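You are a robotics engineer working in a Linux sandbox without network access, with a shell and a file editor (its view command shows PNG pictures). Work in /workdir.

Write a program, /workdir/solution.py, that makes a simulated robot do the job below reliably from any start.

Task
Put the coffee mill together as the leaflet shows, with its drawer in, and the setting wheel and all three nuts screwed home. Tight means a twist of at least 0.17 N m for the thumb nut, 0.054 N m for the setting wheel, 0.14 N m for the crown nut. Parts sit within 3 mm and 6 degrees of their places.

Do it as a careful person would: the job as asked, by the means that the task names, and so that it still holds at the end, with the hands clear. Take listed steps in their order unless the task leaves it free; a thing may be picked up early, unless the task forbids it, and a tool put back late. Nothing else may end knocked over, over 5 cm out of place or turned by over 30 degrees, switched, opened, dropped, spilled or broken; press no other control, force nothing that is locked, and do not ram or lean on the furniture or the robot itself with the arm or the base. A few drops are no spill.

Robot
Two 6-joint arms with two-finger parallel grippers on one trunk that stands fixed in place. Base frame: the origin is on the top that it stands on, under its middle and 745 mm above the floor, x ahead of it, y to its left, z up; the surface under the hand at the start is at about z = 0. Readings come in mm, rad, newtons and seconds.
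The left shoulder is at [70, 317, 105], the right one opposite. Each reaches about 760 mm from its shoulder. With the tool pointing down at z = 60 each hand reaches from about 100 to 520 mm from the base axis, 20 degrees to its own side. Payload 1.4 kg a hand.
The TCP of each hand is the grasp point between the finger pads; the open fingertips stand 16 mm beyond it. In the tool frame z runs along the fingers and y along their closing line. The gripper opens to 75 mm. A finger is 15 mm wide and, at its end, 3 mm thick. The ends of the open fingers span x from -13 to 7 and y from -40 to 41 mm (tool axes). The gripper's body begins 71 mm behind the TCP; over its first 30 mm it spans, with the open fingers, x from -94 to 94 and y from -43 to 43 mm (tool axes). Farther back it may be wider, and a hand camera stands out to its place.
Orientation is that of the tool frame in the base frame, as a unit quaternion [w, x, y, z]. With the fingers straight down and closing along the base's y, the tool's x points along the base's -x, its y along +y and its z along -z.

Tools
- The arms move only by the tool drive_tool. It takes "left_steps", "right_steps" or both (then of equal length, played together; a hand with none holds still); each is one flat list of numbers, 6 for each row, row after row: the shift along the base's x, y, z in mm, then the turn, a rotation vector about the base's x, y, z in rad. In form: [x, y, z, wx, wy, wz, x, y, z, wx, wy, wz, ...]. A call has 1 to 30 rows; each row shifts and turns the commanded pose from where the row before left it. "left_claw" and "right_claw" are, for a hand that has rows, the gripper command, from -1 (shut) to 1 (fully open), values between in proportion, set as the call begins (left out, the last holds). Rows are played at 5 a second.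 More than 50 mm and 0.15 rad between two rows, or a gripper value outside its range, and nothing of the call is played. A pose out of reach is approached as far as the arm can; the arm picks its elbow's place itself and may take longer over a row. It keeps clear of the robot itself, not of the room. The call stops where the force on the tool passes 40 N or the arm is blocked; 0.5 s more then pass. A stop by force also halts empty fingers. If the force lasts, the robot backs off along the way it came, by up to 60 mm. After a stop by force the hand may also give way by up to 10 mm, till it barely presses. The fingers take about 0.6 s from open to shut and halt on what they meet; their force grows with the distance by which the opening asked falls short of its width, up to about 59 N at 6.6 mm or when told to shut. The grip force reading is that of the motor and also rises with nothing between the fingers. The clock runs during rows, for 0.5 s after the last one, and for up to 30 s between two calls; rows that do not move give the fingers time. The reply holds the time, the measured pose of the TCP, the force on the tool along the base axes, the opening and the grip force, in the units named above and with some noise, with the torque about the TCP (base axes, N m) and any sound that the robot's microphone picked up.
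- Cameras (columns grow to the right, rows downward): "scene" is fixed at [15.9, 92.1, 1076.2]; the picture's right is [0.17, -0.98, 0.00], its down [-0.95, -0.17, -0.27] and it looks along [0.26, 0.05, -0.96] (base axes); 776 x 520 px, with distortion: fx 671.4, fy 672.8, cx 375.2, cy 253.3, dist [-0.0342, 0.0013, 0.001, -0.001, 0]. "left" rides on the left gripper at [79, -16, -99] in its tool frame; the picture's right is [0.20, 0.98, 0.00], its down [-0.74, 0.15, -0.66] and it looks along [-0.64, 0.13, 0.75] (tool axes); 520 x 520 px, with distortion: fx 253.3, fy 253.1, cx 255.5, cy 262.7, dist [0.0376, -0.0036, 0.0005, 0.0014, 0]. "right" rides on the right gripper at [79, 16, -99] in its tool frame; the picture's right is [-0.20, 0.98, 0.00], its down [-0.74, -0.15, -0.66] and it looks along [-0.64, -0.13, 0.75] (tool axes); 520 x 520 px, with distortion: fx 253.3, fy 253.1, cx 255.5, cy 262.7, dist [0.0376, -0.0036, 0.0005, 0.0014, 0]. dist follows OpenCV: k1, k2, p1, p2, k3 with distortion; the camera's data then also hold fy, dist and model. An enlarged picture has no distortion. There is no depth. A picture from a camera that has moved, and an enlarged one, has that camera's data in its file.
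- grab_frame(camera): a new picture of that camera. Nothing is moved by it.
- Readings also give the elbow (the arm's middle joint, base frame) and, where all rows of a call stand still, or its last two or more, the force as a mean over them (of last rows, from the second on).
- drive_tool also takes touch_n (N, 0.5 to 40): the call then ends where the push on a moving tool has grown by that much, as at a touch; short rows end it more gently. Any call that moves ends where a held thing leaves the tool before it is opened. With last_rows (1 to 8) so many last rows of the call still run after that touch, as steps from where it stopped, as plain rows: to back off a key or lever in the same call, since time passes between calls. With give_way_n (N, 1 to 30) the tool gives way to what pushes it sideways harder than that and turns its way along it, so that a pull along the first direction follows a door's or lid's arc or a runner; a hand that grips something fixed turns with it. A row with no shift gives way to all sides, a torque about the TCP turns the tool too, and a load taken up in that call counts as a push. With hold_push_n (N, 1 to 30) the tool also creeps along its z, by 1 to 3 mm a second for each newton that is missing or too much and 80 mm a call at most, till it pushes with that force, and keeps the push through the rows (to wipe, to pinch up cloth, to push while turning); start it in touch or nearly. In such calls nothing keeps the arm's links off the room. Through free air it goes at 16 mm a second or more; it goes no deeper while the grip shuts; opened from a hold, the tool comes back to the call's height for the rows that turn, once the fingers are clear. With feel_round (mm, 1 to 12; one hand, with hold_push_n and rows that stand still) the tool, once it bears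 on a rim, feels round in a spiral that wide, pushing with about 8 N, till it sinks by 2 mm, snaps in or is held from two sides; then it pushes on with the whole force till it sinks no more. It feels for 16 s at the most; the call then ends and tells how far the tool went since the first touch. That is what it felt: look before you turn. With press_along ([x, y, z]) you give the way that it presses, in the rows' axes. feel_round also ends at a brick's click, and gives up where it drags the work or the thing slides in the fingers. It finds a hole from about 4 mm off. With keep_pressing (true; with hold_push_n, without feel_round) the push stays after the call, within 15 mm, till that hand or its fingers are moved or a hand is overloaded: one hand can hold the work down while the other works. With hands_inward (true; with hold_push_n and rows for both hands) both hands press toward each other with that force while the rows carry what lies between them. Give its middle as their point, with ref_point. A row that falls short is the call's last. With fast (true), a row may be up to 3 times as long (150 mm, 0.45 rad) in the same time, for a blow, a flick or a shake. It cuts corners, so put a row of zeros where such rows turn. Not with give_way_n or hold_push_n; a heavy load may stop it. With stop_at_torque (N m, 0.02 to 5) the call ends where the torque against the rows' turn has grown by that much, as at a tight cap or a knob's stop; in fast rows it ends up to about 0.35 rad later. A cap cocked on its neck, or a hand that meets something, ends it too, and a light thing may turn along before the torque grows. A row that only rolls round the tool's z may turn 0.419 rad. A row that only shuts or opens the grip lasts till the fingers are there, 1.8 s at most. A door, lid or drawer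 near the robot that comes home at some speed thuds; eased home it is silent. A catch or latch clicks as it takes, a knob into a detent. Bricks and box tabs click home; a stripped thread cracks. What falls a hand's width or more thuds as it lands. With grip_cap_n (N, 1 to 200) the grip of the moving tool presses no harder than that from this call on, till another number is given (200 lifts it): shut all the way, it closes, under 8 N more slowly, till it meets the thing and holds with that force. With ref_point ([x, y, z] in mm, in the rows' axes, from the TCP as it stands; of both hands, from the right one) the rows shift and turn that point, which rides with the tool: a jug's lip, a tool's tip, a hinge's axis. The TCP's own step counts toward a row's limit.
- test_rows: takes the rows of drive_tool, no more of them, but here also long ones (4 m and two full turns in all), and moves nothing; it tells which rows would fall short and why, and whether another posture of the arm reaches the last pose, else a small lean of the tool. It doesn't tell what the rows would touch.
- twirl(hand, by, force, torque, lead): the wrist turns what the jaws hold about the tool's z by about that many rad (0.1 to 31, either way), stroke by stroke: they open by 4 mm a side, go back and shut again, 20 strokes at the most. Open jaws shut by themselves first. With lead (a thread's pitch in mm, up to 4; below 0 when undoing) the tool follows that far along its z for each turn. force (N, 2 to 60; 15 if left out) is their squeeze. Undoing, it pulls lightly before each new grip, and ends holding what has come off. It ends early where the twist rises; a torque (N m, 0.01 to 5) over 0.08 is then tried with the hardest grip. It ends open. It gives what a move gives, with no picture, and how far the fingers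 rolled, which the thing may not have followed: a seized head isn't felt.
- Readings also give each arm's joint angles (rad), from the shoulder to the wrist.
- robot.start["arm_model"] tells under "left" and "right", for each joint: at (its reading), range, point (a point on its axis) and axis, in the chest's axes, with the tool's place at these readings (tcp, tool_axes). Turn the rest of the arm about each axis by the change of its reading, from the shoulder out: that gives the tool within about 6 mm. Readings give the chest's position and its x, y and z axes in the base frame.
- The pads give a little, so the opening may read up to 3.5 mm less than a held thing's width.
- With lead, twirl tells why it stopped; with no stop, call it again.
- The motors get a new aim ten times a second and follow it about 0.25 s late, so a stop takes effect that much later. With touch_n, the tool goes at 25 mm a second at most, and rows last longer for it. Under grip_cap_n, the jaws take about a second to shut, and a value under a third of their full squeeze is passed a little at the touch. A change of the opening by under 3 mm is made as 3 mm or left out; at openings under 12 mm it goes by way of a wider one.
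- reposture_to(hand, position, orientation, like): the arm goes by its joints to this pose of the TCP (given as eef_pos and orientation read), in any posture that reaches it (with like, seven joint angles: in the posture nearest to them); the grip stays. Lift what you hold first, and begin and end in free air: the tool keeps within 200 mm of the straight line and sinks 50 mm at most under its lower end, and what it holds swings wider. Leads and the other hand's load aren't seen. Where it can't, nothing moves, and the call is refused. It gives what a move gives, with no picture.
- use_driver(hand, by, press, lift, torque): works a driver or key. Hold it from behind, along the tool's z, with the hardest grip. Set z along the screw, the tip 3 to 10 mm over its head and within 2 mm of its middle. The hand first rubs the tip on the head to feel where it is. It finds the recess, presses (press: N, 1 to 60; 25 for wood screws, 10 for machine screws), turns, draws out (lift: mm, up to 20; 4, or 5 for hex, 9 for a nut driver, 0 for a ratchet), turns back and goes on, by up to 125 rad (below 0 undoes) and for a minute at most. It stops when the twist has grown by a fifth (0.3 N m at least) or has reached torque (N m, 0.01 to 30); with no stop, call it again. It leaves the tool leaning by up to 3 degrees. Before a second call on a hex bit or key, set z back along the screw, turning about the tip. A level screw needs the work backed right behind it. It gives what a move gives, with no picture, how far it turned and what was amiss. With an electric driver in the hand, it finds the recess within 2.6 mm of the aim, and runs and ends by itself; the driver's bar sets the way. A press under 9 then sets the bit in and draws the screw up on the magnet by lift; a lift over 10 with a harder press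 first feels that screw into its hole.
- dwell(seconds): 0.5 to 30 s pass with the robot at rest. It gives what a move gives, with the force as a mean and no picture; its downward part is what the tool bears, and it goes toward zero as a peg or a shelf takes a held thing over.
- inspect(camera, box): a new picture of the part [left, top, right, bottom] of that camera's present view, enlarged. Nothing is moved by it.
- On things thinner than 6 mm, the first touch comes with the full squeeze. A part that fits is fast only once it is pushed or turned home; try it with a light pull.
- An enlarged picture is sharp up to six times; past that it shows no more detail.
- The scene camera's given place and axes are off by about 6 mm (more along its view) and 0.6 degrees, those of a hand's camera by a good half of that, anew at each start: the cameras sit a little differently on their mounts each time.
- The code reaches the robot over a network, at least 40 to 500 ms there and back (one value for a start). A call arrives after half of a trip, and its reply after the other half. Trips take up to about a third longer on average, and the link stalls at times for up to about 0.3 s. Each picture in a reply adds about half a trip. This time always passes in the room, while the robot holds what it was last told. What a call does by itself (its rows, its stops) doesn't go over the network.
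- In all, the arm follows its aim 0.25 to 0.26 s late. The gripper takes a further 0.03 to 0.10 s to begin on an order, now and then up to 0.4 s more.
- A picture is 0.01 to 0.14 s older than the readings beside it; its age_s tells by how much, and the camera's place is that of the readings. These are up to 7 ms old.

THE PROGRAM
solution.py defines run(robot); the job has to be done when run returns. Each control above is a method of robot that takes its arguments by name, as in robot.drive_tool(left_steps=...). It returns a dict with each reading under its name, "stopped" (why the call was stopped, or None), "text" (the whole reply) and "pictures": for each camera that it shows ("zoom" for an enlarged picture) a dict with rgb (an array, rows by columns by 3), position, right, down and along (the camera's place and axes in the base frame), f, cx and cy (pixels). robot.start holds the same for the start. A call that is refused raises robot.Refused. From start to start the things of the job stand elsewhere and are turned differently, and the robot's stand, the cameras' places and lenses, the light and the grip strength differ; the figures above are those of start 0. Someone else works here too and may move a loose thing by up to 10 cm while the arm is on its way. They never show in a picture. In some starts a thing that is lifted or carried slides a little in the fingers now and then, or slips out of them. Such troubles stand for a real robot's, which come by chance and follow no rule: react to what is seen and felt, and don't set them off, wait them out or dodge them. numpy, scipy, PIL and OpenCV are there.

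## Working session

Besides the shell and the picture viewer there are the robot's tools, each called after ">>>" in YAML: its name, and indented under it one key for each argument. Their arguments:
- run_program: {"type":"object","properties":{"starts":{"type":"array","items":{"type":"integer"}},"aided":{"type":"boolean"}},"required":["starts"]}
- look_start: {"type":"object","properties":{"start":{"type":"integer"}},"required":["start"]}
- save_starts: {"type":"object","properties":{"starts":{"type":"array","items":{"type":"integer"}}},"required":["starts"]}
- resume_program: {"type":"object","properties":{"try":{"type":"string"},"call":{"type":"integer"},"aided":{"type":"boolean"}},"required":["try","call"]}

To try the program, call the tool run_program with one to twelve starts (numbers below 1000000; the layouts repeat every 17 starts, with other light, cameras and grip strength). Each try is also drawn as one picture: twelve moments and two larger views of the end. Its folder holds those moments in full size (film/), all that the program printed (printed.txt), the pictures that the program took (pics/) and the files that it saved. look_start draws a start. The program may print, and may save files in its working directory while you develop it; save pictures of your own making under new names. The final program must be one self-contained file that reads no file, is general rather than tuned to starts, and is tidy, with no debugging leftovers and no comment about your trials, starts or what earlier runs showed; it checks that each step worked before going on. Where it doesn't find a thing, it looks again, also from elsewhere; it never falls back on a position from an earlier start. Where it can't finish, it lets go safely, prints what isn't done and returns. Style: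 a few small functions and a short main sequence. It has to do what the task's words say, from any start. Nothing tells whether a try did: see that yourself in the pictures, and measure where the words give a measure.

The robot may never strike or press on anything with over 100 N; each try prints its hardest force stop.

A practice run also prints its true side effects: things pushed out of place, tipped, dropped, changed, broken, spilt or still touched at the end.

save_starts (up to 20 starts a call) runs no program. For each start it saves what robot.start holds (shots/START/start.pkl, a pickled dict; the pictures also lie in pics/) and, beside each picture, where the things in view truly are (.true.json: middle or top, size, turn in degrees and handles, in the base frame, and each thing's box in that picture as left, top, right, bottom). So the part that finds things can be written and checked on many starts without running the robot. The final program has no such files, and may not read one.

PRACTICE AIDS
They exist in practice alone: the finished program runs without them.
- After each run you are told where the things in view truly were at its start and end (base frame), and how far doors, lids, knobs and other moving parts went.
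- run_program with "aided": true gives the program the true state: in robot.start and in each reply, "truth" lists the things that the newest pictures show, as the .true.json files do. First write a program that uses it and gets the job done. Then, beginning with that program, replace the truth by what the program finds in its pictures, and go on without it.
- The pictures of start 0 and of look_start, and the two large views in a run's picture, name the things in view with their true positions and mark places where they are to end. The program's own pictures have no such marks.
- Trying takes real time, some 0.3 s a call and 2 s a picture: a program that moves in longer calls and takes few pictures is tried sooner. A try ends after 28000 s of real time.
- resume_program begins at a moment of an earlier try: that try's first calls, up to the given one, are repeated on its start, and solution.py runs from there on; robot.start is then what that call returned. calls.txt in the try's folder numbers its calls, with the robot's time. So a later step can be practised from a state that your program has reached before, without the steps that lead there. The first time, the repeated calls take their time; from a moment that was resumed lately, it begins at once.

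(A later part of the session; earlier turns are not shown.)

```bash
cd /workdir && cat src/i_handling.py src/j_fitting.py
```

```text
# ---------------------------------------------------------------- taking things up and putting them down

class Handling(Lookout):
    def holds(self, arm, grip, pose, relief):
        """The ways in which an arm can take a part that lies at a pose, the best first."""
        outline = hand_points(max(grip.open, grip.shut))
        for lean in grip.leans:
            holds = [grip.hold(heading, lean) for heading in grip.headings]
            for hold in sorted(holds, key=lambda hold: arm.spin(pose @ hold)):
                if relief.depth(apply(pose @ hold, outline)) < 6 and arm.gets_down_to(pose @ hold, 45):
                    yield hold

    def approach(self, arm, thing, hold, opening, above=45):
        """Brings a hand down to a pose in the frame of a thing, looking at the thing on the way."""
        self.move(arm, arm.over(thing.pose @ hold, above), opening=opening)
        self.sight(arm, thing)
        arm.aim(arm.over(thing.pose @ hold, above - 10), tolerance=2)
        self.sight(arm, thing, 5)
        waypoints = arm.path(*[arm.over(thing.pose @ hold, z) for z in np.linspace(above - 12, 0, 4)])
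        arm.follow(arm.backed_off(waypoints[0]) + waypoints[1:], stride=25)
        arm.land(thing.pose @ hold)

    def grasp(self, arm, part, hold, grip, above=45):
        """Grips a part; hold is the tool's pose in the part's frame. Fingers that miss it try deeper, or less deep
        where they have met something wider."""
        self.approach(arm, part, hold, grip.open, above)
        if not grip.fits(opening := arm.grip(grip.shut)):
            arm.grip(grip.open)
            arm.glide(at(z=3 if opening > abs(grip.width) else -3) @ arm.pose())
            if not grip.fits(arm.grip(grip.shut)):
                arm.grip(grip.open)
                raise Trouble(f"the fingers missed the {part.name}")
        carried = inv(arm.pose()) @ part.pose @ at(yaw=grip.wall[2])
        self.holder, self.load, self.grip = arm, part, grip
        self.hold = inv(at(0, -(carried @ hold @ FINGERTIPS)[1, 3]) @ carried)

    def take(self, arm, part, hold, grip):
        self.grasp(arm, part, hold, grip)
        part.origin = part.pose
        arm.shift(z=30)
        self.check_hold()

    def release(self, arm, grip):
        arm.grip(grip.loose)
        self.holder = None

    def set_down(self, spot):
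        """Sets the held part down on a spot."""
        arm = self.holder
        self.move(arm, at(z=22) @ spot @ self.hold)
        self.check_hold()
        arm.aim(at(z=15) @ spot @ self.hold)
        arm.glide(spot @ self.hold, stride=6)
        arm.land(at(z=1) @ spot @ self.hold, force=7)
        self.load.pose = spot
        self.release(arm, self.grip)
        arm.rise(50)

    def held(self, pose=None):
        """A guess of where the held part is."""
        if not self.grip.fits(self.holder.opening()):
            raise Trouble(f"the {self.load.name} has slipped")
        tool = self.holder.pose()
        return Guess(self.load.mesh, tool @ inv(self.hold) if pose is None else pose, [1.5, 0.7, 1.5, 1, 3, 2], tool[:3, :3])

    def check_hold(self):
        """Looks how the held part lies between the fingers, where it may have slid or swung."""
        part, tool, others = self.load, self.holder.pose(), self.others(self.load)
        pose = self.held().pose
        view = self.cameras[self.holder].look(apply(pose, part.mesh.points), 12)
        pivot = tool @ at(z=10)
        for swings in ([0], range(-30, 31, 5)):
            swung = [pivot @ pitch(swing) @ inv(pivot) @ pose for swing in swings]
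            starts = [pose] + [slide(view, part.mesh, start, 10, others, tool @ roll(90)) for start in swung]
            guess = best_of(fit([view], [self.held(start)], others, (14, 7, 4, 3)) for start in starts)
            if guess.support > 0.65:
                break
        if guess.support < 0.45:
            raise Trouble(f"the {part.name} isn't seen between the fingers")
        self.hold, part.pose = inv(guess.pose) @ tool, guess.pose

    def free_spots(self, part, rest, cost):
        """The stands on the bare table, beside and between the boards, where a part can lie in a way; the cheapest first."""
        x, y = np.mean([board.pose[:2, 3] for board in self.boards], 0)
        wide, outline = self.relief(24, part), apply(rest, part.mesh.points)

        def is_free(points):
            return points[:, 0].max() < x + 150 and abs(points[:, 1] - y).max() < 550 and not wide.under(points).any()

        spots = starmap(at, product(range(120, 400, 15), range(-600, 720, 15), [0], range(0, 360, 30)))
        return sorted((spot for spot in spots if is_free(apply(spot, outline))), key=cost)[:3000]

    def put_aside(self, arm, part, grip, rest, cost, suits):
        """Lays a part in a way on a cheap, free spot that suits. Returns whether there is one for this arm."""
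        relief, outline, spots = self.relief(6, part), hand_points(grip.open), None
        for hold in self.holds(arm, grip, part.pose, relief):
            way = min(part.turned(rest), key=lambda way: round((way @ hold)[2, 2], 3))
            lift = max(-apply(way @ hold, outline)[:, 2].min(), 0)
            if lift > 9 or not LEANS[0] < lean_of(way @ hold) < LEANS[1]:
                continue
            spots = spots or self.free_spots(part, rest, cost)
            for spot in spots:
                tool = at(z=lift) @ spot @ way @ hold
                if (arm.spin(tool) < 100 and relief.depth(apply(tool, outline)) < 1 and arm.gets_down_to(tool, 30)
                        and suits(spot @ way)):
                    self.take(arm, part, hold, grip)
                    self.set_down(at(z=lift) @ spot @ way)
                    part.pose = spot @ way
                    return True
        return False

    def box_holds(self, stand, relief):
        """The arms and holds with which the box can be slid to a stand."""
        poses = [nudge(self.box.pose, gap(self.box.pose, stand) * share) for share in np.linspace(1, 0, 7)]
        foot = np.mgrid[-72:73:12, -87:70:12, 0:1].reshape(3, -1).T
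        if any(relief.under(apply(pose, foot)).any() for pose in poses[:-2]):
            return
        for lean in self.box.grip.leans:
            for arm in sorted(self.arms, key=lambda arm: arm.distance(stand)):
                for heading in self.box.grip.headings:
                    hold = self.box.grip.hold(heading, lean)
                    if arm.reaches(*[pose @ hold for pose in poses[::2]]):
                        yield arm, hold

    def move_box(self, cost, suits):
        """Brings the box to a cheap stand that suits, in up to three slides."""
        stands = [at(x, y, 0, yaw) for x in range(170, 340, 15) for y in range(-180, 181, 15) for yaw in range(0, 360, 10)]
        costs, relief = np.array([cost(stand) for stand in stands]), self.relief(12, self.box)
        for _ in range(3):
            now = cost(self.box.pose) if suits(self.box.pose) else np.inf
            ways = np.array([norm(stand[:2, 3] - self.box.pose[:2, 3]) + abs(wrap(yaw_of(stand) - yaw_of(self.box.pose)))
                             for stand in stands])
            better = (stands[k] for k in np.argsort(costs + 0.15 * ways) if costs[k] < now - 40)
            way = next(((stand, *way) for stand in better if suits(stand) for way in self.box_holds(stand, relief)), None)
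            if way is None:
                break
            self.slide_box(*way)

    def slide_box(self, stand, arm, hold):
        """Slides the box with the fingers spread in its hole."""
        self.withdraw(self.other(arm))
        self.grasp(arm, self.box, hold, self.box.grip, 95)
        self.holder = None
        step, hold = gap(self.box.pose, stand) * [1, 1, 0, 0, 0, 1], inv(self.box.pose) @ at(z=-6) @ arm.pose()
        arm.follow(arm.path(*[nudge(self.box.pose, step * k / 8) @ hold for k in range(1, 9)]), stride=15)
        goal = arm.forward(arm.aimed)[0]
        for _ in range(3):
            miss = gap(arm.pose(), goal) * [1, 1, 0, 1, 1, 1]
            arm.follow(arm.path(nudge(arm.forward(arm.aimed)[0], 0.7 * miss)), stride=15, onward=True)
        arm.follow([arm.joints()], onward=True)
        moved = arm.pose() @ inv(hold)
        self.box.pose = at(*moved[:2, 3], 0, yaw_of(moved))
        arm.grip(10)
        arm.rise(100)
        self.sight(arm, self.box)


# ---------------------------------------------------------------- putting parts on the mill, while the other hand watches

class Fitting(Handling):
    def watch(self, arm, target):
        """Takes a hand to where its camera sees a point of the mill from another side than the working hand's."""
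        camera, worker = self.cameras[arm], self.other(arm)
        target, wide, low = apply(self.box.pose, target), self.relief(40), self.relief(21)
        across, outline, now = unit(target - self.cameras[worker].pose()[:3, 3]), hand_points(FULL_OPENING), arm.pose()
        stands = [now] + [at(*arm.foot, 0, bearing) @ pointing(reach, 0, 190, spin, lean) for bearing in range(-70, 71, 10)
                          for reach in range(220, 421, 50) for spin in range(-90, 91, 15) for lean in (30, 45)]
        around = target + np.vstack([np.eye(3), -np.eye(3), np.zeros(3)]) * 18
        hidden = View(camera.picture, camera.given @ camera.mount).hidden(
            np.vstack([apply(inv(stand), around) for stand in stands]), [fingers(FULL_OPENING)]).reshape(len(stands), -1)

        def cost(stand):
            eye = stand @ camera.given
            ray = target - eye[:3, 3]
            heading, aside = np.degrees(np.arctan2(ray[1], ray[0])), np.degrees(np.arccos(unit(ray) @ eye[:3, 2]))
            return (80 * abs(unit(ray) @ across) + 0.1 * norm(ray) + 5 * max(aside - 28, 0)
                    + 3 * max(28 - abs(wrap(heading - yaw_of(self.box.pose), 180)), 0)
                    + 0.1 * arm.spin(stand) + min(0.3 * norm((stand - now)[:3, 3]), 12))

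        def is_free(stand):
            points = apply(stand, outline)
            return (wide.depth(points) < -15 and norm(points[:, :2] - target[:2]).min() > 130
                    and arm.solve(stand) is not None and self.is_clear(arm, arm.route(stand, low)))

        order = np.argsort([cost(stand) for stand in stands] + 10 * hidden.sum(1))
        stand = next((stands[k] for k in order if is_free(stands[k])), now)
        if stand is not now:
            self.move(arm, stand, opening=FULL_OPENING)
        self.sight(arm, self.box)
        self.skew = np.eye(4)

    def both_look(self, arm, points, load, reach):
        """Takes a picture of some points with either hand, and lines both up on the mill, the working hand and its load."""
        watcher = self.other(arm)
        own = self.cameras[arm].look(points, least=100)
        side = self.cameras[watcher].look(apply(inv(self.skew), points), least=110)
        side.pose = self.skew @ side.pose
        hand, mill = sum(load, arm.meshes()[0]), self.mill()
        self.box.pose = slide(side, mill, self.box.pose, reach, [hand, *self.hands()])
        stand, shifts = mill.moved(self.box.pose), np.mgrid[-6:7, -6:7, -5:6].reshape(3, -1).T * reach / 6
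        score = (own.match(*own.contour(stand, [hand, *self.hands()], 9), shifts, 3)
                 + side.match(*side.contour(hand, [stand, *watcher.meshes()], 9), -shifts, 3))
        shift = at(*shifts[score.argmax()])
        self.box.pose, side.pose = shift @ self.box.pose, shift @ side.pose
        return own, side

    def fit_mill(self, arm, views, part, guess, *loose):
        """Fits a part, the mill and some loose parts of it to both hands' views. Returns the part's pose on the mill."""
        box = Guess(self.mill(part, *loose), self.box.pose, [1.5, 1.5, 1, 0.3, 0.3, 1.5])
        box.first = upright(box.pose)
        mates = [Guess(mate.mesh, self.box.pose @ mate.place, [0.5, 0.5, 0.5, 0.3, 0.3, 3]) for mate in loose]
        fit(views, [guess, box, *mates], self.others(part, self.box), (12, 6, 4, 3))
        if box.support < 0.48:
            raise Trouble("the mill isn't where it was")
        self.skew, self.box.pose = views[1].pose @ inv(self.cameras[self.other(arm)].pose()), box.pose
        for mate, found in zip(loose, mates):
            if found.support > 0.5 and mate.is_home(inv(box.pose) @ found.pose):
                mate.settle(inv(box.pose) @ found.pose)
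        return inv(box.pose) @ guess.pose

    def compare(self, around=None):
        """Looks at the held part and the mill with both hands, closely where points of the mill are given.

        Returns the part's pose in the box's frame.
        """
        arm, part = self.holder, self.load
        for again in (False, True):
            held = self.held()
            load = part.mesh.moved(held.pose)
            points = np.vstack([load.points, apply(self.box.pose, self.mill().points if around is None else around)])
            views = self.both_look(arm, points, [load], 9 if around is None or again else 4)
            seen = self.fit_mill(arm, views, part, held, *([part.mate] if part.mate and around is not None else []))
            if held.support > 0.58 or again:
                break
            self.check_hold()
        self.hold, part.pose = inv(held.pose) @ arm.pose(), held.pose
        return seen

    def centred(self, place, height):
        """A place of the held part, moved to a height and onto the axis of its mate."""
        part, place = self.load, at(z=height - place[2, 3]) @ place
        if part.mate and (part.kind != "bridge" or height > 141):
            place[:2, 3] = part.mate.place[:2, 3]
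        return place

    def steer(self, place, around, way=DOWN, tolerance=0.8):
        """Brings the held part to a place in the box's frame; it is to go on a way from there."""
        for attempt in range(4):
            seen = self.compare(around if attempt else None)
            place = self.centred(place, place[2, 3])
            if self.load.symmetry == ROUND:
                place = at(*place[:3, 3], yaw_of(seen))
            miss = gap(place, seen)
            if attempt and norm(np.cross(miss[:3], way)) < tolerance and abs(miss[:3] @ way) < 3.5 and norm(miss[3:]) < 0.02:
                return seen
            self.holder.aim(self.box.pose @ place @ self.hold, self.box.pose[:3, :3] @ way, tolerance - 0.1, inv(self.hold))
        return self.compare(around)

    def present(self, place):
        """Brings the held part over its place, in line with it. Returns where it is, and the points to look at."""
        arm, part, over = self.holder, self.load, self.load.over(place)
        goal = self.box.pose @ over @ self.hold
        outline = apply(self.box.pose @ over, [*apply(self.hold, hand_points(arm.opening())), *part.mesh.points, (0, 0, 0)])
        above = max(self.relief(10, part).depth(outline) + 12, 8)
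        self.move(arm, arm.over(goal, above))
        self.watch(self.other(arm), over[:3, 3])
        self.check_hold()
        if above > 20:
            self.compare()
            arm.glide(self.box.pose @ at(z=above - 8) @ over @ self.hold)
            arm.glide(self.box.pose @ at(z=6) @ over @ self.hold)
        around = apply(over, part.mesh.points * [1, 1, 0] - [0, 0, 20])
        return self.steer(over, around), around

    def peck(self, spot, lift):
        """Lifts the held part off what it has caught on and sets it down on a spot, a few times or till it sinks in."""
        arm = self.holder
        for _ in range(3):
            held = arm.pose() @ inv(self.hold)
            if held[2, 3] < spot[2, 3] - 1.2:
                break
            tool = nudge(held, 0.6 * gap(held, spot) * [1, 1, 0, 1, 1, 1]) @ self.hold
            lifted, down = arm.path(at(z=lift) @ tool, tool)
            arm.follow([lifted, *arm.backed_off(lifted), down], stride=7)

    def rub(self, round_, push):
        """Leans on the held part by so much more, and moves it to and fro over the ledge that it rests on."""
        arm, held = self.holder, self.holder.pose() @ inv(self.hold)
        twist = np.radians(min(4 + 4 * round_, 20) if self.load.kind in ("hopper", "crank") else 1 + round_ / 5)
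        for heading, lower in ((55 * round_, at(z=-push)), (55 * round_ + 90, at())):
            step = np.r_[(8 + round_ / 2) * at(yaw=heading)[:3, 0], 0, 0, twist]
            start = arm.pose() @ inv(self.hold)
            if start[2, 3] > held[2, 3] - 1.2:
                arm.follow(arm.path(*[lower @ nudge(start, way * step) @ self.hold for way in (1, -1, 0)]), stride=5)

    def lower(self, place, seen, around):
        """Lowers the held part to its place. Where it catches it is pecked, or rubbed if a shaft keeps it from straying."""
        part, end, stalls = self.load, place[2, 3] + self.load.grip.drop, 0
        aimed = lowest = seen[2, 3]
        while (height := seen[2, 3]) > max(end + 1.5, place[2, 3] + 2.3 * (stalls > 3)):
            if stalls > 12:
                raise Trouble(f"the {part.name} doesn't go down")
            ledge = max((entry for entry in part.entries if entry < height + 1.2), default=-99)
            miss = gap(seen, self.centred(place, height)) * [1, 1, 0, 1, 1, part.symmetry > ROUND]
            if height - aimed < 3 + (stalls > 2) * 4 or not stalls and height > ledge + 1.2:
                bottom = max(end - 2, height - 20, ledge - 5 if height < ledge + 7 else ledge + 3) - stalls
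                self.holder.glide(self.box.pose @ at(z=bottom - aimed) @ nudge(seen, 0.5 * miss) @ self.hold, stride=10)
                aimed = bottom
            elif height < (135 if part.kind == "bridge" else part.entries[0] - 2.5) and stalls % 4 != 3:
                self.rub(stalls, push := 2 * (height - aimed < 16))
                aimed -= push
            else:
                aside = 0.12 * max(stalls - 2, 0) * at(yaw=137 * stalls)[:3, 0]
                wiggle = wrap(yaw_of(place) - yaw_of(seen) + (0, 0, 11, -11)[stalls % 4]) * (part.kind == "ring")
                self.peck(self.box.pose @ at(*aside) @ nudge(seen, miss) @ at(yaw=wiggle), height - aimed + 7)
            seen = self.compare(around)
            stalls, lowest = stalls + 1 if seen[2, 3] > lowest - 1 else 0, min(lowest, seen[2, 3])
        if height - aimed > 7:
            self.holder.shift(z=height - aimed - 5)
        return seen

    def put_down(self, place, seen, around):
        """Lowers the held part to its place and lets go; a threaded one stays in the fingers."""
        arm, part = self.holder, self.load
        seen = self.lower(place, seen, around)
        part.pose = self.holder = None
        if part.thread:
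            return part.settle(seen)
        self.release(arm, part.grip)
        part.place = at(*place[:3, 3], yaw_of(seen))
        arm.rise(45)

    def examine(self, arm, part):
        """Looks where a part sits on the mill, or has stuck on its way there. Returns whether it is seen."""
        way = [nudge(part.place, gap(part.place, part.over(part.place)) * share) for share in np.linspace(0, 1, 40)]
        for places in (way[:1], way):
            points = [apply(self.box.pose @ place, part.mesh.points) for place in (at(z=-20) @ places[0], places[-1])]
            views, others = self.both_look(arm, np.vstack(points), [], 6), self.others(part)
            start = max((self.box.pose @ place for place in places),
                        key=lambda pose: sum(view.score(part.mesh.moved(pose), others) for view in views))
            guess = Guess(part.mesh, start, [1.5, 1.5, 2, 3, 3, 3])
            seen = self.fit_mill(arm, views, part, guess)
            if guess.support > 0.5:
                part.settle(seen)
                return True
        return False

    def push_in(self, depths):
        """Slides the held drawer on till it is home, and lets go."""
        arm, drawer = self.holder, self.drawer
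        inward, start, stand = self.box.pose[:3, :3] @ [0, 1, 0], arm.pose(), self.box.pose
        for depth in depths:
            arm.glide(at(*inward * depth) @ at(z=-min(depth / 50, 2)) @ start, stride=12)
            seen = self.compare(self.box.mesh.points)
            if seen[1, 3] > drawer.home[1, 3] - 0.2:
                break
            if seen[1, 3] < drawer.home[1, 3] - 5 and gap(stand, self.box.pose)[:3] @ inward > 7:
                raise Trouble("the drawer pushes the box away")
        self.release(arm, drawer.grip)
        drawer.place, drawer.pose = seen, None
        arm.shift(*inward * -15 + [0, 0, 40])

    def slide_in(self):
        """Takes the drawer by its knob and puts it into the box. Returns the arm."""
        drawer = self.drawer
        arm, over = self.holder or self.nearest(drawer.pose), drawer.over(drawer.home)
        before = at(0, -18, 8) @ over
        if not self.holder:
            def hold_at(pose):
                return next(self.holds(arm, drawer.grip, pose, relief), None)

            relief = self.relief(6, drawer)
            if hold_at(drawer.pose) is None:
                self.put_aside(arm, drawer, DRAWER_WALL, at(), lambda spot: arm.spin(spot @ drawer.grip.hold(90, 25))
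                               + abs(arm.distance(spot) - 260) + 2 * max(330 - norm(gap(spot, self.box.pose)[:2]), 0),
                               lambda spot: hold_at(spot) is not None)
            self.make_way(arm, before)
            if hold_at(drawer.pose) is None:
                raise Trouble("the drawer's knob is out of reach")
            self.take(arm, drawer, hold_at(drawer.pose), drawer.grip)
        self.move(arm, self.box.pose @ before @ self.hold, self.box.pose[:3, :3] @ [0, 1, 0])
        self.watch(self.other(arm), [0, -90, 40])
        self.check_hold()
        self.steer(over, block(-66, 66, -85, 0, 0, 62).points, (0, 1, 0))
        self.push_in((16, 24, 60, 100, 116, 121, 127))
        return arm

    def make_way(self, arm, before):
        """Stands the box where an arm can slide the drawer in, from a place before it."""
        hold, relief = self.drawer.grip.hold(90, 25), self.relief(12, self.box, self.drawer)
        ends = [at(z=-8) @ before @ hold, self.drawer.home @ hold]
        outline = np.vstack([apply(ends[0], hand_points(35)), apply(at(z=-8) @ before, self.drawer.mesh.points)])

        def cost(stand):
            return sum(3 * max(arm.spin(stand @ end) - 55, 0) + 2 * max(abs(arm.distance(stand @ end) - 310) - 90, 0)
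                       for end in ends)

        self.move_box(cost, lambda stand: relief.depth(apply(stand, outline)) < -2
                      and arm.reaches(*[stand @ end for end in ends]))

    def drawer_gap(self, arm):
        """Looks how far the drawer stands out of the box."""
        self.sight(arm, self.box)
        drawer, others = self.drawer, self.others(self.drawer, self.box)
        view = self.cameras[arm].look(apply(self.box.pose, block(-66, 66, -110, -20, 0, 62).points))
        mill = Guess(self.mill(drawer), slide(view, self.mill(drawer), self.box.pose, 4, others), [2, 2, 1, 0.2, 0.2, 1])
        start = max((mill.pose @ at(0, -out) @ drawer.home for out in range(40)),
                    key=lambda pose: view.score(drawer.mesh.moved(pose), [mill.mesh.moved(mill.pose), *others]))
        guess = fit([view], [Guess(drawer.mesh, start, [1, 2, 0.5, 0.3, 0.3, 1], start[:3, :3]), mill], others, (8, 4, 3))
        return drawer.home[1, 3] - (inv(mill.pose) @ guess.pose)[1, 3]

    def close_drawer(self):
        """Pushes the drawer home with the shut fingertips, if it has crept out."""
        facing = max(self.arms, key=lambda arm: unit(self.box.pose[:2, 3] - arm.foot) @ self.box.pose[:2, 1])
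        for allowed in (1.8, 2.2, 2.6, 3):
            spin = np.clip(wrap(yaw_of(self.box.pose) + 90 - facing.bearing(self.box.pose)), -75, 75)
            self.overlook(facing, self.box.pose @ self.drawer.home, spin, height=170)
            if (out := self.drawer_gap(facing)) < allowed:
                self.drawer.place = at(0, -max(out, 0)) @ self.drawer.home
                return
            relief, pose = self.relief(3, self.drawer), self.box.pose @ self.drawer.home
            arm, hold = next(((arm, hold) for arm in (facing, self.other(facing))
                              for hold in self.holds(arm, DRAWER_PUSH, pose, relief)
                              if arm.reaches(pose @ at(0, -out - 10) @ hold)), (None, None))
            if not arm:
                raise Trouble("the drawer's knob is out of reach")
            self.approach(arm, self.box, self.drawer.home @ at(0, -out - 10) @ hold, 0, 70)
            start = arm.pose()
            arm.glide(self.box.pose @ self.drawer.home @ at(0, 11) @ hold, stride=4)
            arm.follow(arm.path(start, arm.over(start, 60)), onward=True)
        raise Trouble("the drawer doesn't stay shut")
```

```bash
cd /workdir && cat src/k_screwing.py src/l_workshop.py src/m_main.py; cat dev/harness.py dev/dev_solution.py
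```

```text
# ---------------------------------------------------------------- screwing

class Screwing(Fitting):
    def grip_at(self, arm, part, spin):
        """The tool's pose on a threaded part on the mill, turned by so much from the way that the arm points."""
        axis = self.box.pose @ part.place
        return at(*axis[:3, 3], arm.bearing(axis)) @ part.grip.hold(spin, 20)

    def sweep(self, arm, part):
        """The least and the most spin with which an arm can grip a threaded part."""
        most = 45 if self.holds_crank(self.other(arm)) else 75
        spins = [spin for spin in np.arange(-most, most + 1, 7.5) if arm.reaches(self.grip_at(arm, part, spin))]
        if len(spins) < 6:
            raise Trouble(f"the {arm.side} hand can't turn the {part.name}")
        return spins[0], spins[-1]

    def room(self, arm, part):
        """How far the hand can still turn a part clockwise."""
        return wrap(heading_of(arm.pose()) - arm.bearing(self.box.pose @ part.place)) - self.sweep(arm, part)[0]

    def arc(self, arm, part, start, angles, push=0):
        """The waypoints that turn a gripped part clockwise by the angles, from a pose of the tool."""
        centre = (self.box.pose @ part.place)[:3, 3]
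        centre += start[:3, 1] * ((start[:3, 3] - centre) @ start[:3, 1])
        return arm.path(*[at(*centre, -angle) @ at(*-centre) @ at(z=-push) @ start for angle in angles])

    def regrip(self, arm, part, spin=90):
        """Takes a new grip on a threaded part, at the start of a stroke if no spin is given."""
        if arm.opening() < part.grip.width + 5:
            arm.grip(part.grip.open)
        self.sight(arm, self.box, 6)
        spin = np.clip(spin, *self.sweep(arm, part))
        swing = wrap(heading_of(arm.pose()) - heading_of(self.grip_at(arm, part, spin)))
        if abs(swing) > 10:
            arm.follow(self.arc(arm, part, arm.pose(), np.linspace(0, swing, 12)[1:]))
            self.sight(arm, self.box, 6)
        hold = self.grip_at(arm, part, spin)
        for _ in range(3):
            if norm(gap(arm.pose(), hold)[:3]) > 2:
                arm.glide(hold)
        if not part.grip.fits(arm.grip(0)):
            raise Trouble(f"the fingers missed the {part.name}")

    def wind(self, arm, part):
        """Turns the gripped part by a stroke. Returns if it resisted; if not, the hand has gone back open."""
        start, angles = arm.pose(), np.arange(0, max(self.room(arm, part), 0) + 4, 7.5)
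        stopped = arm.follow(self.arc(arm, part, start, angles, part.thread.push), stop_at_torque=0.25)
        part.place = at(z=part.thread.lead * wrap(heading_of(arm.pose()) - heading_of(start)) / 360) @ part.place
        if not stopped:
            back = self.arc(arm, part, start, [*angles[::-3], 0])
            if part.thread.push:
                arm.follow(back[:1], onward=True)
            arm.follow(back, onward=True, fast=True, opening=part.grip.open)
        return bool(stopped)

    def tighten(self, arm, part):
        """Presses on the gripped part and turns it on in small steps. Returns if the twist came up and stayed."""
        thread, start, room = part.thread, arm.pose(), self.room(arm, part)
        arm.aimed, angle, push, twists = arm.joints(), 0, 0, [0] * thread.steps
        while angle < room and np.mean(twists[-thread.steps:]) < thread.twist:
            while thread.press and push < 70 and (lack := thread.press - arm.reading("force")[2]) > 0:
                push += np.clip(lack, 2, 12)
                if arm.follow(self.arc(arm, part, start, [angle], push), stride=5, onward=True):
                    return False
            angle += thread.step
            if arm.follow(self.arc(arm, part, start, angle - np.array([2, 1, 0]) * thread.step / 3, push), onward=True):
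                return False
            twists.append(min(arm.reading("wrist_torque")[2], 1.5 * thread.twist))
            if angle > 4 * thread.step and np.mean(twists[-3:]) < thread.twist / 2:
                break
        arm.follow(self.arc(arm, part, start, [angle - thread.step / 2]), stride=10, onward=True)
        return np.mean(twists[-thread.steps:]) >= thread.twist

    def screw_home(self, arm, part):
        """Screws a gripped part home stroke by stroke, and lets go."""
        home, helper = part.home[2, 3], self.other(arm)
        for stroke in range(45):
            if part.place[2, 3] < home - 0.4 or self.wind(arm, part):
                if part.kind == "crown" and part.place[2, 3] < home + 1 and not self.holds_crank(helper):
                    self.hold_crank(helper, part)
                elif self.tighten(arm, part):
                    break
                part.place[2, 3] = max(part.place[2, 3], home - 0.2)
            elif stroke % 6 == 5 and not self.holds_crank(helper):
                reckoned = part.place[2, 3]
                self.examine(arm, part)
                if part.place[2, 3] < reckoned + 1.5:
                    part.place[2, 3] = reckoned
            self.regrip(arm, part)
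        else:
            raise Trouble(f"the {part.name} doesn't get tight")
        self.release(arm, part.grip)
        arm.rise(30)
        if self.holds_crank(helper):
            helper.grip(50)
            helper.glide(helper.pose() @ at(z=-70))
            self.watch(helper, part.home[:3, 3])

    def turn_crank(self, arm, crown, goal, tolerance, back=180):
        """Turns the crank to a yaw on the mill by the seated crown nut: clockwise, or back by so much at the most."""
        for _ in range(10):
            self.sight(self.other(arm), self.box, 6)
            self.sight(arm, self.box, 6)
            angle = np.clip((yaw_of(self.crank.place) - goal + back) % 360 - back, -110, 110)
            if abs(angle) < tolerance:
                return
            self.regrip(arm, crown, angle / 2)
            arm.follow(self.arc(arm, crown, arm.pose(), np.linspace(0, angle, 8)))
            self.release(arm, crown.grip)
        raise Trouble("the crank doesn't turn with the crown nut")

    def holds_crank(self, arm):
        return KNOB.fits(arm.opening()) and arm.reading("grip_force") > 10

    def hold_crank(self, helper, crown):
        """Turns the crank toward a hand, which takes its knob from the side so that the spindle can't turn."""
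        arm, hold = self.other(helper), KNOB.hold(180, 65)
        self.release(arm, crown.grip)
        self.turn_crank(arm, crown, helper.bearing(self.box.pose) + 180 - yaw_of(self.box.pose), 20, 20)
        self.regrip(arm, crown, 0)
        self.release(arm, crown.grip)
        helper.travel(self.route(helper, self.box.pose @ self.crank.place @ hold @ at(z=-60)), opening=50)
        self.sight(helper, self.box, 6)
        hold = self.box.pose @ self.crank.place @ hold
        helper.aim(hold @ at(z=-40), hold[:3, 2], 2)
        helper.land(hold)
        if not KNOB.fits(helper.grip(0)):
            raise Trouble("the fingers missed the crank's knob")

    def set_square(self, arm):
        """Pinches the spindle's square, which turns its flats in line with the box's sides."""
        hold = min((self.box.pose @ SQUARE.hold(heading, 20) for heading in SQUARE.headings), key=arm.spin)
        self.move(arm, at(z=25) @ hold, opening=25)
        hold = inv(self.box.pose) @ hold
        for yaw in (0, 30, 0, -30):
            self.sight(arm, self.box, 6)
            arm.aim(self.box.pose @ at(yaw=yaw) @ hold, tolerance=2)
            surplus = arm.grip(0) - SQUARE.width + 1
            if abs(surplus) < 0.8 and yaw:
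                arm.glide(self.box.pose @ hold)
            arm.grip(25)
            if abs(surplus) < 0.8:
                arm.shift(z=25)
                return
            hold = at(z=2 * np.sign(surplus)) @ hold
        raise Trouble("the spindle's square can't be turned in line")


# ---------------------------------------------------------------- one part after the other

class Workshop(Screwing):
    def draw_near(self):
        """Stands the box where one arm can work over it with upright fingers, and the other one reaches it."""
        def cost(stand):
            near, far = sorted(self.arms, key=lambda arm: arm.distance(stand))
            slant = wrap(yaw_of(stand) - near.bearing(stand))
            return (4 * max(abs(near.distance(stand) - 255) - 15, 0) + 0.5 * far.distance(stand)
                    + 2 * min(abs(slant + 35), abs(slant - 45), 60) + 10 * max(abs(wrap(slant, 180)) - 48, 0)
                    + 2 * max(abs(wrap(yaw_of(stand) - far.bearing(stand), 180)) - 50, 0))

        self.move_box(cost, lambda stand: norm(stand[:2, 3]) > 235)

    def places(self, arm, part, hold, relief):
        """The part's places in the box's frame that the arm reaches with a hold, the best first."""
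        if abs(lean_of(hold)) > (66 if part.kind == "spindle" else 38):
            return
        places = [place for place in part.turned(part.home) if part.grip.keeps_lane(place @ hold)]
        for place in sorted(places, key=lambda place: arm.spin(self.box.pose @ place @ at(yaw=-40 * bool(part.thread)) @ hold)):
            over = self.box.pose @ part.over(place)
            if arm.reaches(self.box.pose @ place @ hold, at(z=max(relief.depth(over[None, :3, 3]) + 10, 0)) @ over @ hold):
                yield place

    def plan(self, arm, part, pose, relief):
        """A hold and a place with which an arm can take a part from a pose to the mill, or None."""
        return next(((hold, place) for hold in self.holds(arm, part.grip_at(pose), pose, relief)
                     for place in self.places(arm, part, hold, relief)), None)

    def pass_on(self, part, near, relief):
        """Puts a part where the arm near the mill can take it there. One that has fallen over is stood up, or is first
        laid so that it can be."""
        def is_ready(spot):
            return all(self.plan(near, part, nudge(spot, np.radians([0, 0, 0, 0, 0, yaw])), relief) for yaw in (0, -6, 6))

        def can_be_raised(spot):
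            return any(LEANS[0] < lean_of(hold) < LEANS[1] for hold in self.holds(near, part.grip_at(spot), spot, relief))

        aims = [(part.rests[part.kind == "spindle"], is_ready)] + [(rest, can_be_raised) for rest in part.rests[1:2]]
        for (rest, suits), arm in product(aims, sorted(self.arms, key=lambda arm: arm.distance(part.pose))):
            if self.put_aside(arm, part, part.grip_at(part.pose), rest,
                              lambda spot: max(abs(near.distance(spot) - 250), abs(arm.distance(spot) - 250)), suits):
                return
        raise Trouble(f"the {part.name} is out of reach")

    def fetch(self, part):
        """Takes up a part, after it has been passed on if need be. Returns the part's place."""
        near, relief = self.nearest(self.box.pose), self.relief(6, part)
        if self.holder:
            self.check_hold()
            return next(self.places(self.holder, part, self.hold, relief), part.home)
        for _ in range(4):
            for arm in (near,) if part.thread else (near, self.other(near)):
                if plan := self.plan(arm, part, part.pose, relief):
                    self.take(arm, part, plan[0], part.grip_at(part.pose))
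                    return plan[1]
            self.pass_on(part, near, relief)
        raise Trouble(f"the {part.name} can't be brought to the mill")

    def take_again(self, arm, part):
        """Grips a part that isn't home on the mill yet, and takes it on toward its place. Returns the arm."""
        if part.thread:
            self.move(arm, arm.over(self.grip_at(arm, part, 0), 25), opening=part.grip.open)
            self.watch(self.other(arm), part.place[:3, 3])
            self.regrip(arm, part)
            return arm
        place, part.pose, part.place = at(*part.home[:3, 3], yaw_of(part.place)), self.box.pose @ part.place, None
        relief = self.relief(3, part)
        arm, hold = next(((arm, hold) for arm in (arm, self.other(arm))
                          for hold in self.holds(arm, part.grip, part.pose, relief)
                          if part.grip.keeps_lane(place @ hold)), (None, None))
        if not arm:
            raise Trouble(f"the {part.name} is out of reach")
        self.grasp(arm, part, hold, part.grip)
        self.watch(self.other(arm), place[:3, 3])
        if part is self.drawer:
            self.push_in(range(5, 130, 10))
        else:
            around = apply(place, part.mesh.points)
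            self.put_down(place, self.compare(around), around)
        return arm

    def attach(self, part):
        """Takes a part from where it is to its place, and checks that it is there."""
        arm = self.nearest(self.box.pose)
        if part.place is not None and part.is_home(part.place) and not part.thread:
            return
        if part.place is not None:
            arm = self.take_again(arm, part)
        elif part is self.drawer:
            arm = self.slide_in()
        else:
            if part.kind == "seat" and not self.holder:
                self.draw_near()
                self.close_drawer()
            if part is self.crank and not self.holder:
                self.set_square(arm)
            place, arm = self.fetch(part), self.holder
            self.put_down(place, *self.present(place))
        if part.thread:
            self.screw_home(arm, part)
        if not self.examine(arm, part):
            part.pose, part.place = self.box.pose @ part.place, None
            raise Trouble(f"the {part.name} isn't on the mill")
        if not part.is_home(part.place):
            raise Trouble(f"the {part.name} doesn't sit right")
        if part.kind == "crown":
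            self.turn_crank(arm, part, 0, 2.5)

    def back_out(self):
        """Draws the held part off the mill, the way it went on."""
        arm, part = self.holder, self.load
        place = inv(self.box.pose) @ arm.pose() @ inv(self.hold)
        way = unit(gap(part.home, part.over(part.home))[:3])
        out = gap(place, part.over(part.home))[:3]
        if norm(np.cross(out, way)) < 25 and out @ way > -10:
            arm.shift(*self.box.pose[:3, :3] @ way * (out @ way + 12), stride=10)

    def free_hands(self):
        """Takes the hands clear of the work; one may keep a part that it holds."""
        if self.holder and self.grip.fits(self.holder.opening()):
            self.back_out()
        elif self.holder:
            lost = self.holder.pose() @ inv(self.hold)
            self.load.pose, self.holder = at(*lost[:2, 3], 0, yaw_of(lost)), None
        for arm in self.arms:
            if arm is not self.holder and arm.reading("grip_force") > 10 and arm.opening() > 3:
                arm.grip(arm.opening() + 12)
            arm.rise(40)

    def is_on_mill(self, part):
        """Looks for a part on the mill, if it was last seen there."""
        place, arm = inv(self.box.pose) @ part.pose, self.nearest(self.box.pose)
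        if norm(gap(place, part.home)[:2]) > (130 if part is self.drawer else 40):
            return False
        part.pose, part.place = None, at(*part.home[:3, 3], yaw_of(place))
        self.overlook(arm, self.box.pose @ part.home)
        self.watch(self.other(arm), part.home[:3, 3])
        if not self.examine(arm, part):
            part.pose, part.place = self.box.pose @ place, None
        return part.place is not None

    def recover(self, part, attempt):
        """Frees the hands, and looks for the mill and for a part anew. A part that won't go on is taken up anew."""
        self.free_hands()
        if self.holder and attempt % 2 == 0 and part.kind != "spindle":
            self.set_down(part.origin)
        if self.holder:
            self.withdraw(self.holder)
        self.find([self.box], [self.box.pose])
        if part.place is None and not self.holder and not self.is_on_mill(part):
            self.find([part], [part.pose], fallen=True)

    def mount(self, part):
        """Puts a part on, and tries again where that fails."""
        losses = 0
        for attempt in range(7):
            try:
                if attempt:
                    self.recover(part, attempt)
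                return self.attach(part)
            except Trouble as trouble:
                print(f"Trouble with the {part.name}: {trouble}.")
                losses += isinstance(trouble, Lost)
                if losses > 1:
                    break
        raise Trouble(f"the {part.name} couldn't be put on")

    def let_go(self):
        """Puts a held part back and takes the hands away, as far as that can be done."""
        for step in (self.free_hands, lambda: self.holder and self.set_down(self.load.origin), self.park):
            with suppress(Trouble):
                step()


def run(robot):
    shop = Workshop(robot)
    todo = list(shop.parts)
    try:
        shop.survey()
        while todo:
            shop.mount(todo[0])
            todo.pop(0)
        todo.append(shop.drawer)
        shop.close_drawer()
        shop.park()
    except Trouble as trouble:
        shop.let_go()
        print(f"Stopped: {trouble}. Not done: {', '.join(part.name for part in todo)}.")
from lib import *
import lib,time,traceback
from spy import Spy
S={}
def say(*a): S['spy'].say(*a)
def note(*a):
    with open('fits.txt','a') as f: print(f"[{S['spy'].n}]",*a,file=f)
def caller(k=2):
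    f=sys._getframe(k)
    while f.f_code.co_name[0]=='<' or f.f_code.co_name in('best_of','sought','g'): f=f.f_back
    return f.f_code.co_name
_fit=lib.fit
def logged_fit(views,guesses,others=(),*a,**k):
    v0=[v.pose for v in views]
    r=_fit(views,guesses,others,*a,**k)
    who=caller(); t=''
    for g in guesses:
        kind=[n for n,m in MESHES.items() if m is g.mesh]
        t+=f" {kind[0] if kind else '-'} {g.support:.2f}/{g.seen} "+(show(g.pose) if len(guesses)==1 else '')+str(g6(gap(g.first,g.pose)).round(1))
    note('  fit',who,[v.n for v in views],t,*([g6(gap(p,v.pose))[3:].round(1) for p,v in zip(v0,views)] if len(views)>1 else []))
    for v in views:
        if r.support>=getattr(v,'best',0)-.1*(len(views)>1):
            v.best=r.support
            cv2.imwrite(f'my/{v.n:04d}_fit.jpg',draw(v,[g.mesh.moved(g.pose) for g in guesses],others,None,col=(0,255,255) if r.support>.5 else (0,0,255),spacing=8))
    return r
lib.fit=logged_fit; fit=logged_fit
_look=Camera.enlarge
def look(self,*a,**k):
    v=_look(self,*a,**k); v.n=S['spy'].n; pickle.dump(v.pose,open(f'my/{v.n:04d}.pose','wb')); return v
Camera.enlarge=look
NAMES={'box':'mill box','drawer':'grounds drawer','seat':'burr seat','ring':'burr ring','spindle':'burr spindle','hopper':'bean hopper','pillar':'brass pillar','bridge':'bearing bridge','nut':'thumb nut','washer':'thrust washer','wheel':'setting wheel','crank':'mill crank','crown':'crown nut','board':'-'}
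def true_pose(t,kind):
    p=MESHES[kind].points; c=(p.min(0)+p.max(0))/2
    if kind=='spindle': c[2]-=5
    T=at(*t['centre'],t['yaw'])@at(*-c)
    if kind=='box': T[2,3]=0
    return T
def known(kind): return [t for t in S['spy'].seen.values() if t['name']==NAMES[kind]]
def truth_of(kind):
    return [(t['centre'],t['yaw'],t.get('tilt'),t['foot_top_z']) for t in S['spy'].truth or [] if t['name']==NAMES[kind]]
def error(p):
    c=[true_pose(t,p.kind) for t in S['spy'].truth or [] if t['name']==NAMES[p.kind]]
    if not c or p.pose is None: return '?'
    t=min((t for t in S['spy'].truth if t['name']==NAMES[p.kind]),key=lambda t:norm(t['centre']-p.pose[:3,3]))
    if tilt_of(p.pose)>20 or t.get('tilt',0)>20:
        d=apply(p.pose,p.mesh.middle()-[0,0,5*(p.kind=='spindle')])-t['centre']; e=tilt_of(p.pose)-t.get('tilt',0)
        return f"{d.round()} true tilt {t.get('tilt')}"+(' WRONG' if norm(d)>18 or (abs(e)>25 and not (p.kind in('pillar','wheel','washer','bridge') and abs(abs(e)-180)<25)) else '')
    T=min(c,key=lambda T:norm(gap(T,p.pose)[:3])); d=gap(T,p.pose)[:3].round().astype(int).tolist()
    y=wrap(yaw_of(p.pose)-yaw_of(T),p.symmetry) if p.symmetry>ROUND else 0
    return f"{d} {y:.0f}"+(' WRONG' if norm(np.array(d))>18 or abs(y)>10 else '')
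def start(robot):
    S['spy']=Spy(robot); return S['spy']
def save(w,tag,loud=True):
    r,w.link.robot=w.link.robot,None
    pickle.dump((w,S['spy'].n+S.get('base',0)),open(f'state_{tag}.pkl','wb')); w.link.robot=r; (say if loud else note)('saved',tag,'call',S['spy'].n+S.get('base',0))
def load_state(run,tag): return pickle.load(open(glob.glob(f'/workdir/runs/{run}*')[0]+f'/state_{tag}.pkl','rb'))
def restore(robot,run,tag):
    spy=start(robot); w,S['base']=load_state(run,tag); w.link.robot=spy
    if 'left_eef_pos' in robot.start: w.link.readings=robot.start
    else: spy.last=w.link.readings
    for p,q in zip(w.parts+[w.box]+w.boards,parts_in_order()+[Part('box','box')]+[Part('board','board')]*2): p.__dict__.update({k:v for k,v in q.__dict__.items() if k not in('pose','place','mate','origin')})
    return w
def rel_truth(kind):
    T=S['spy'].truth or []; b=[t for t in T if t['name']=='mill box']
    if not b: return None
    B=true_pose(b[0],'box')
    return [(apply(inv(B),true_pose(t,kind)[:3,3]).round(1).tolist(),round(wrap(t['yaw']-b[0]['yaw']),1),t.get('tilt'),t['foot_top_z']) for t in T if t['name']==NAMES[kind]]
def wrapm(name,after,cls=None):
    cls=cls or Workshop; f=getattr(cls,name)
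    def g(self,*a,**k):
        r=f(self,*a,**k); after(self,r,*a,**k); return r
    setattr(cls,name,g)
def trouble(name):
    f=getattr(Workshop,name)
    def g(w,*a):
        p=a[0] if a else None
        if name=='attach': say('==',p.name,f'cpu {time.process_time():.0f}'); S['spy'].current=NAMES[p.kind]
        try: r=f(w,*a)
        except Trouble as t:
            say('TROUBLE',t,[f.name for f in traceback.extract_tb(t.__traceback__)[1:] if f.name!='g'],truth_of(p.kind) if p else ''); raise
        if name=='attach': save(w,p.name.replace(' ','_'),False)
        return r
    setattr(Workshop,name,g)
def surveyed(w,r):
    say('cal',S['cal'].misses.round().astype(int),f'cpu {time.process_time():.0f}')
    for a,c in w.cameras.items(): note(a.side,np.degrees(a.offsets),g6(gap(at(*a.foot),a.base)),g6(gap(np.eye(4),c.mount)))
    save(w,'cal')
def instrument():
    wrapm('__init__',lambda c,r,*a: S.update(cal=c),Calibration)
    wrapm('survey',surveyed)
    wrapm('find_leaflet',lambda w,r,v: say('  leaflet',v.n,[m.points[4:8,:2].round().tolist() for m in r]))
    wrapm('identify',lambda w,r,p,views,rests: say('  found' if r else '  NOT found',p.name,[v.n for c,v in views],*([show(p.pose),error(p)] if r else [])))
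    wrapm('slide_box',lambda w,r,stand,arm,hold: say('  box',arm.side,show(stand),show(w.box.pose)))
    wrapm('take',lambda w,r,arm,p,hold,*a,**k: say('  took',arm.side,arm.opening(),'r',round(arm.distance(arm.pose())),'spin',round(arm.spin(arm.pose())),'hold',g6(gap(hold,w.hold)).round(0)))
    wrapm('tighten',lambda w,r,arm,p: say('  tighten',r,round(p.place[2,3],1),[t[1] for t in rel_truth(p.kind) or []],[t[1] for t in rel_truth('spindle') or []]))
    wrapm('turn_crank',lambda w,r,arm,p,*a: say('  crank',round(yaw_of(w.crank.place),1),rel_truth('crank')))
    wrapm('hold_crank',lambda w,r,arm,p: say('  knob',arm.opening()))
    wrapm('drawer_gap',lambda w,r,arm: say('  drawer out',round(r,1),rel_truth('drawer')))
    wrapm('rub',lambda w,r,k,p: say('  rub',k))
    wrapm('peck',lambda w,r,s,l: say('  peck',round(s[2,3],1)))
    wrapm('compare',lambda w,r,*a: note('    seen',f"({r[0,3]:.2f},{r[1,3]:.2f},{r[2,3]:.1f}) yaw {yaw_of(r):.1f} tilt {tilt_of(r):.1f}",*([w.load.mate.place[:3,3]] if w.load.mate else []),[t[:3] for t in rel_truth(w.load.kind) or []]))
    wrapm('examine',lambda w,r,arm,p: (say if caller(2) in('attach','is_on_mill') else note)('  sits',r,g6(gap(p.home,p.place)).round(1),[t[:3] for t in rel_truth(p.kind) or []]))
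    for name in ('attach','recover','survey'): trouble(name)
def force_drops(chances,seed,tilt=30):
    rng=np.random.default_rng(seed); done=set(); move=Workshop.move
    def g(w,arm,pose,*a,**k):
        if arm is w.holder and w.load.name not in done:
            done.add(w.load.name)
            if rng.random()<chances.get(w.load.kind,0):
                way=w.route(arm,pose)
                if not w.is_clear(arm,way): w.withdraw(w.other(arm))
                arm.follow(way[:max(1,int(rng.uniform(.1,.55)*(len(way)-3)))])
                with suppress(Trouble): arm.glide(at(z=15)@arm.pose()@pitch(-rng.uniform(0,tilt)))
                arm.grip(w.grip.open); arm.grip(0); say('  DROPPED',w.load.name,arm.pose()[:3,3].round())
                w.load.pose=arm.pose()@inv(w.hold) if False else w.load.pose
                raise Trouble('dropped')
        return move(w,arm,pose,*a,**k)
    Workshop.move=g
_inst=instrument
def instrument():
    _inst()
    wrapm('set_down',lambda w,r,spot: say('  put',show(spot)))
import os; os.environ['OPENBLAS_NUM_THREADS']='1'
import sys; sys.path.insert(0,'/workdir/dev')
from harness import *
cv2.setNumThreads(1)
def run(robot):
    instrument()
    try: lib.run(start(robot))
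    except SystemExit: pass
    except Exception: say(traceback.format_exc())
```

```bash
cd /workdir && for r in runs/054_*; do echo "## $r"; grep -E "==|rub|peck" $r/printed.txt | awk '/==/{if(s!="")print name": "s; name=$0; s=""; next}{s=s" "$(NF-1)$NF}END{if(s!="")print name": "s}' | cut -c1-260; done; cat dev/log.py
```

```text
## runs/054_start155
## runs/054_start156
## runs/054_start157
## runs/054_start158
## runs/054_start159
## runs/054_start160
## runs/054_start161
## runs/054_start162
## runs/054_start163
## runs/054_start164
## runs/054_start165
## runs/054_start166
import sys,re,glob
# log.py run [from-part [to-part]] : compact log
run=sys.argv[1]; a=sys.argv[2] if len(sys.argv)>2 else None; b=sys.argv[3] if len(sys.argv)>3 else None
for d in sorted(glob.glob(f'/workdir/runs/{run}*')):
    print('#####',d.split('/')[-1]); on=not a; last=None; out=[]
    for l in open(d+'/out.txt'):
        if a and '== '+a in l: on=True
        if b and '== '+b in l: on=False
        l=re.sub(r'\|?stops so far: \d+, the hardest at \d+ N','',l.rstrip())
        if not on or 'NOT found' in l or l.endswith('drive_tool None ') or 'saved' in l or ('  found' in l and 'WRONG' not in l and 'box' in l): continue
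        l=re.sub(r'; the commanded pose is now the measured one','',l); l=re.sub(r'\|?stopped in row \d+ \(\w+ hand\): the held thing left the tool',' LEFT',l)
        l=re.sub(r' cpu \d+','',l); l=re.sub(r' t=\d+','',l); l=re.sub(r' +',' ',l).replace('.0,',',').replace('.0]',']')
        if re.match(r'\[\d+\] (peck|rub)',l): out[-1]+=' |'+l.split('] ')[1]; continue
        out.append(l[:230])
    print('\n'.join(out))
```

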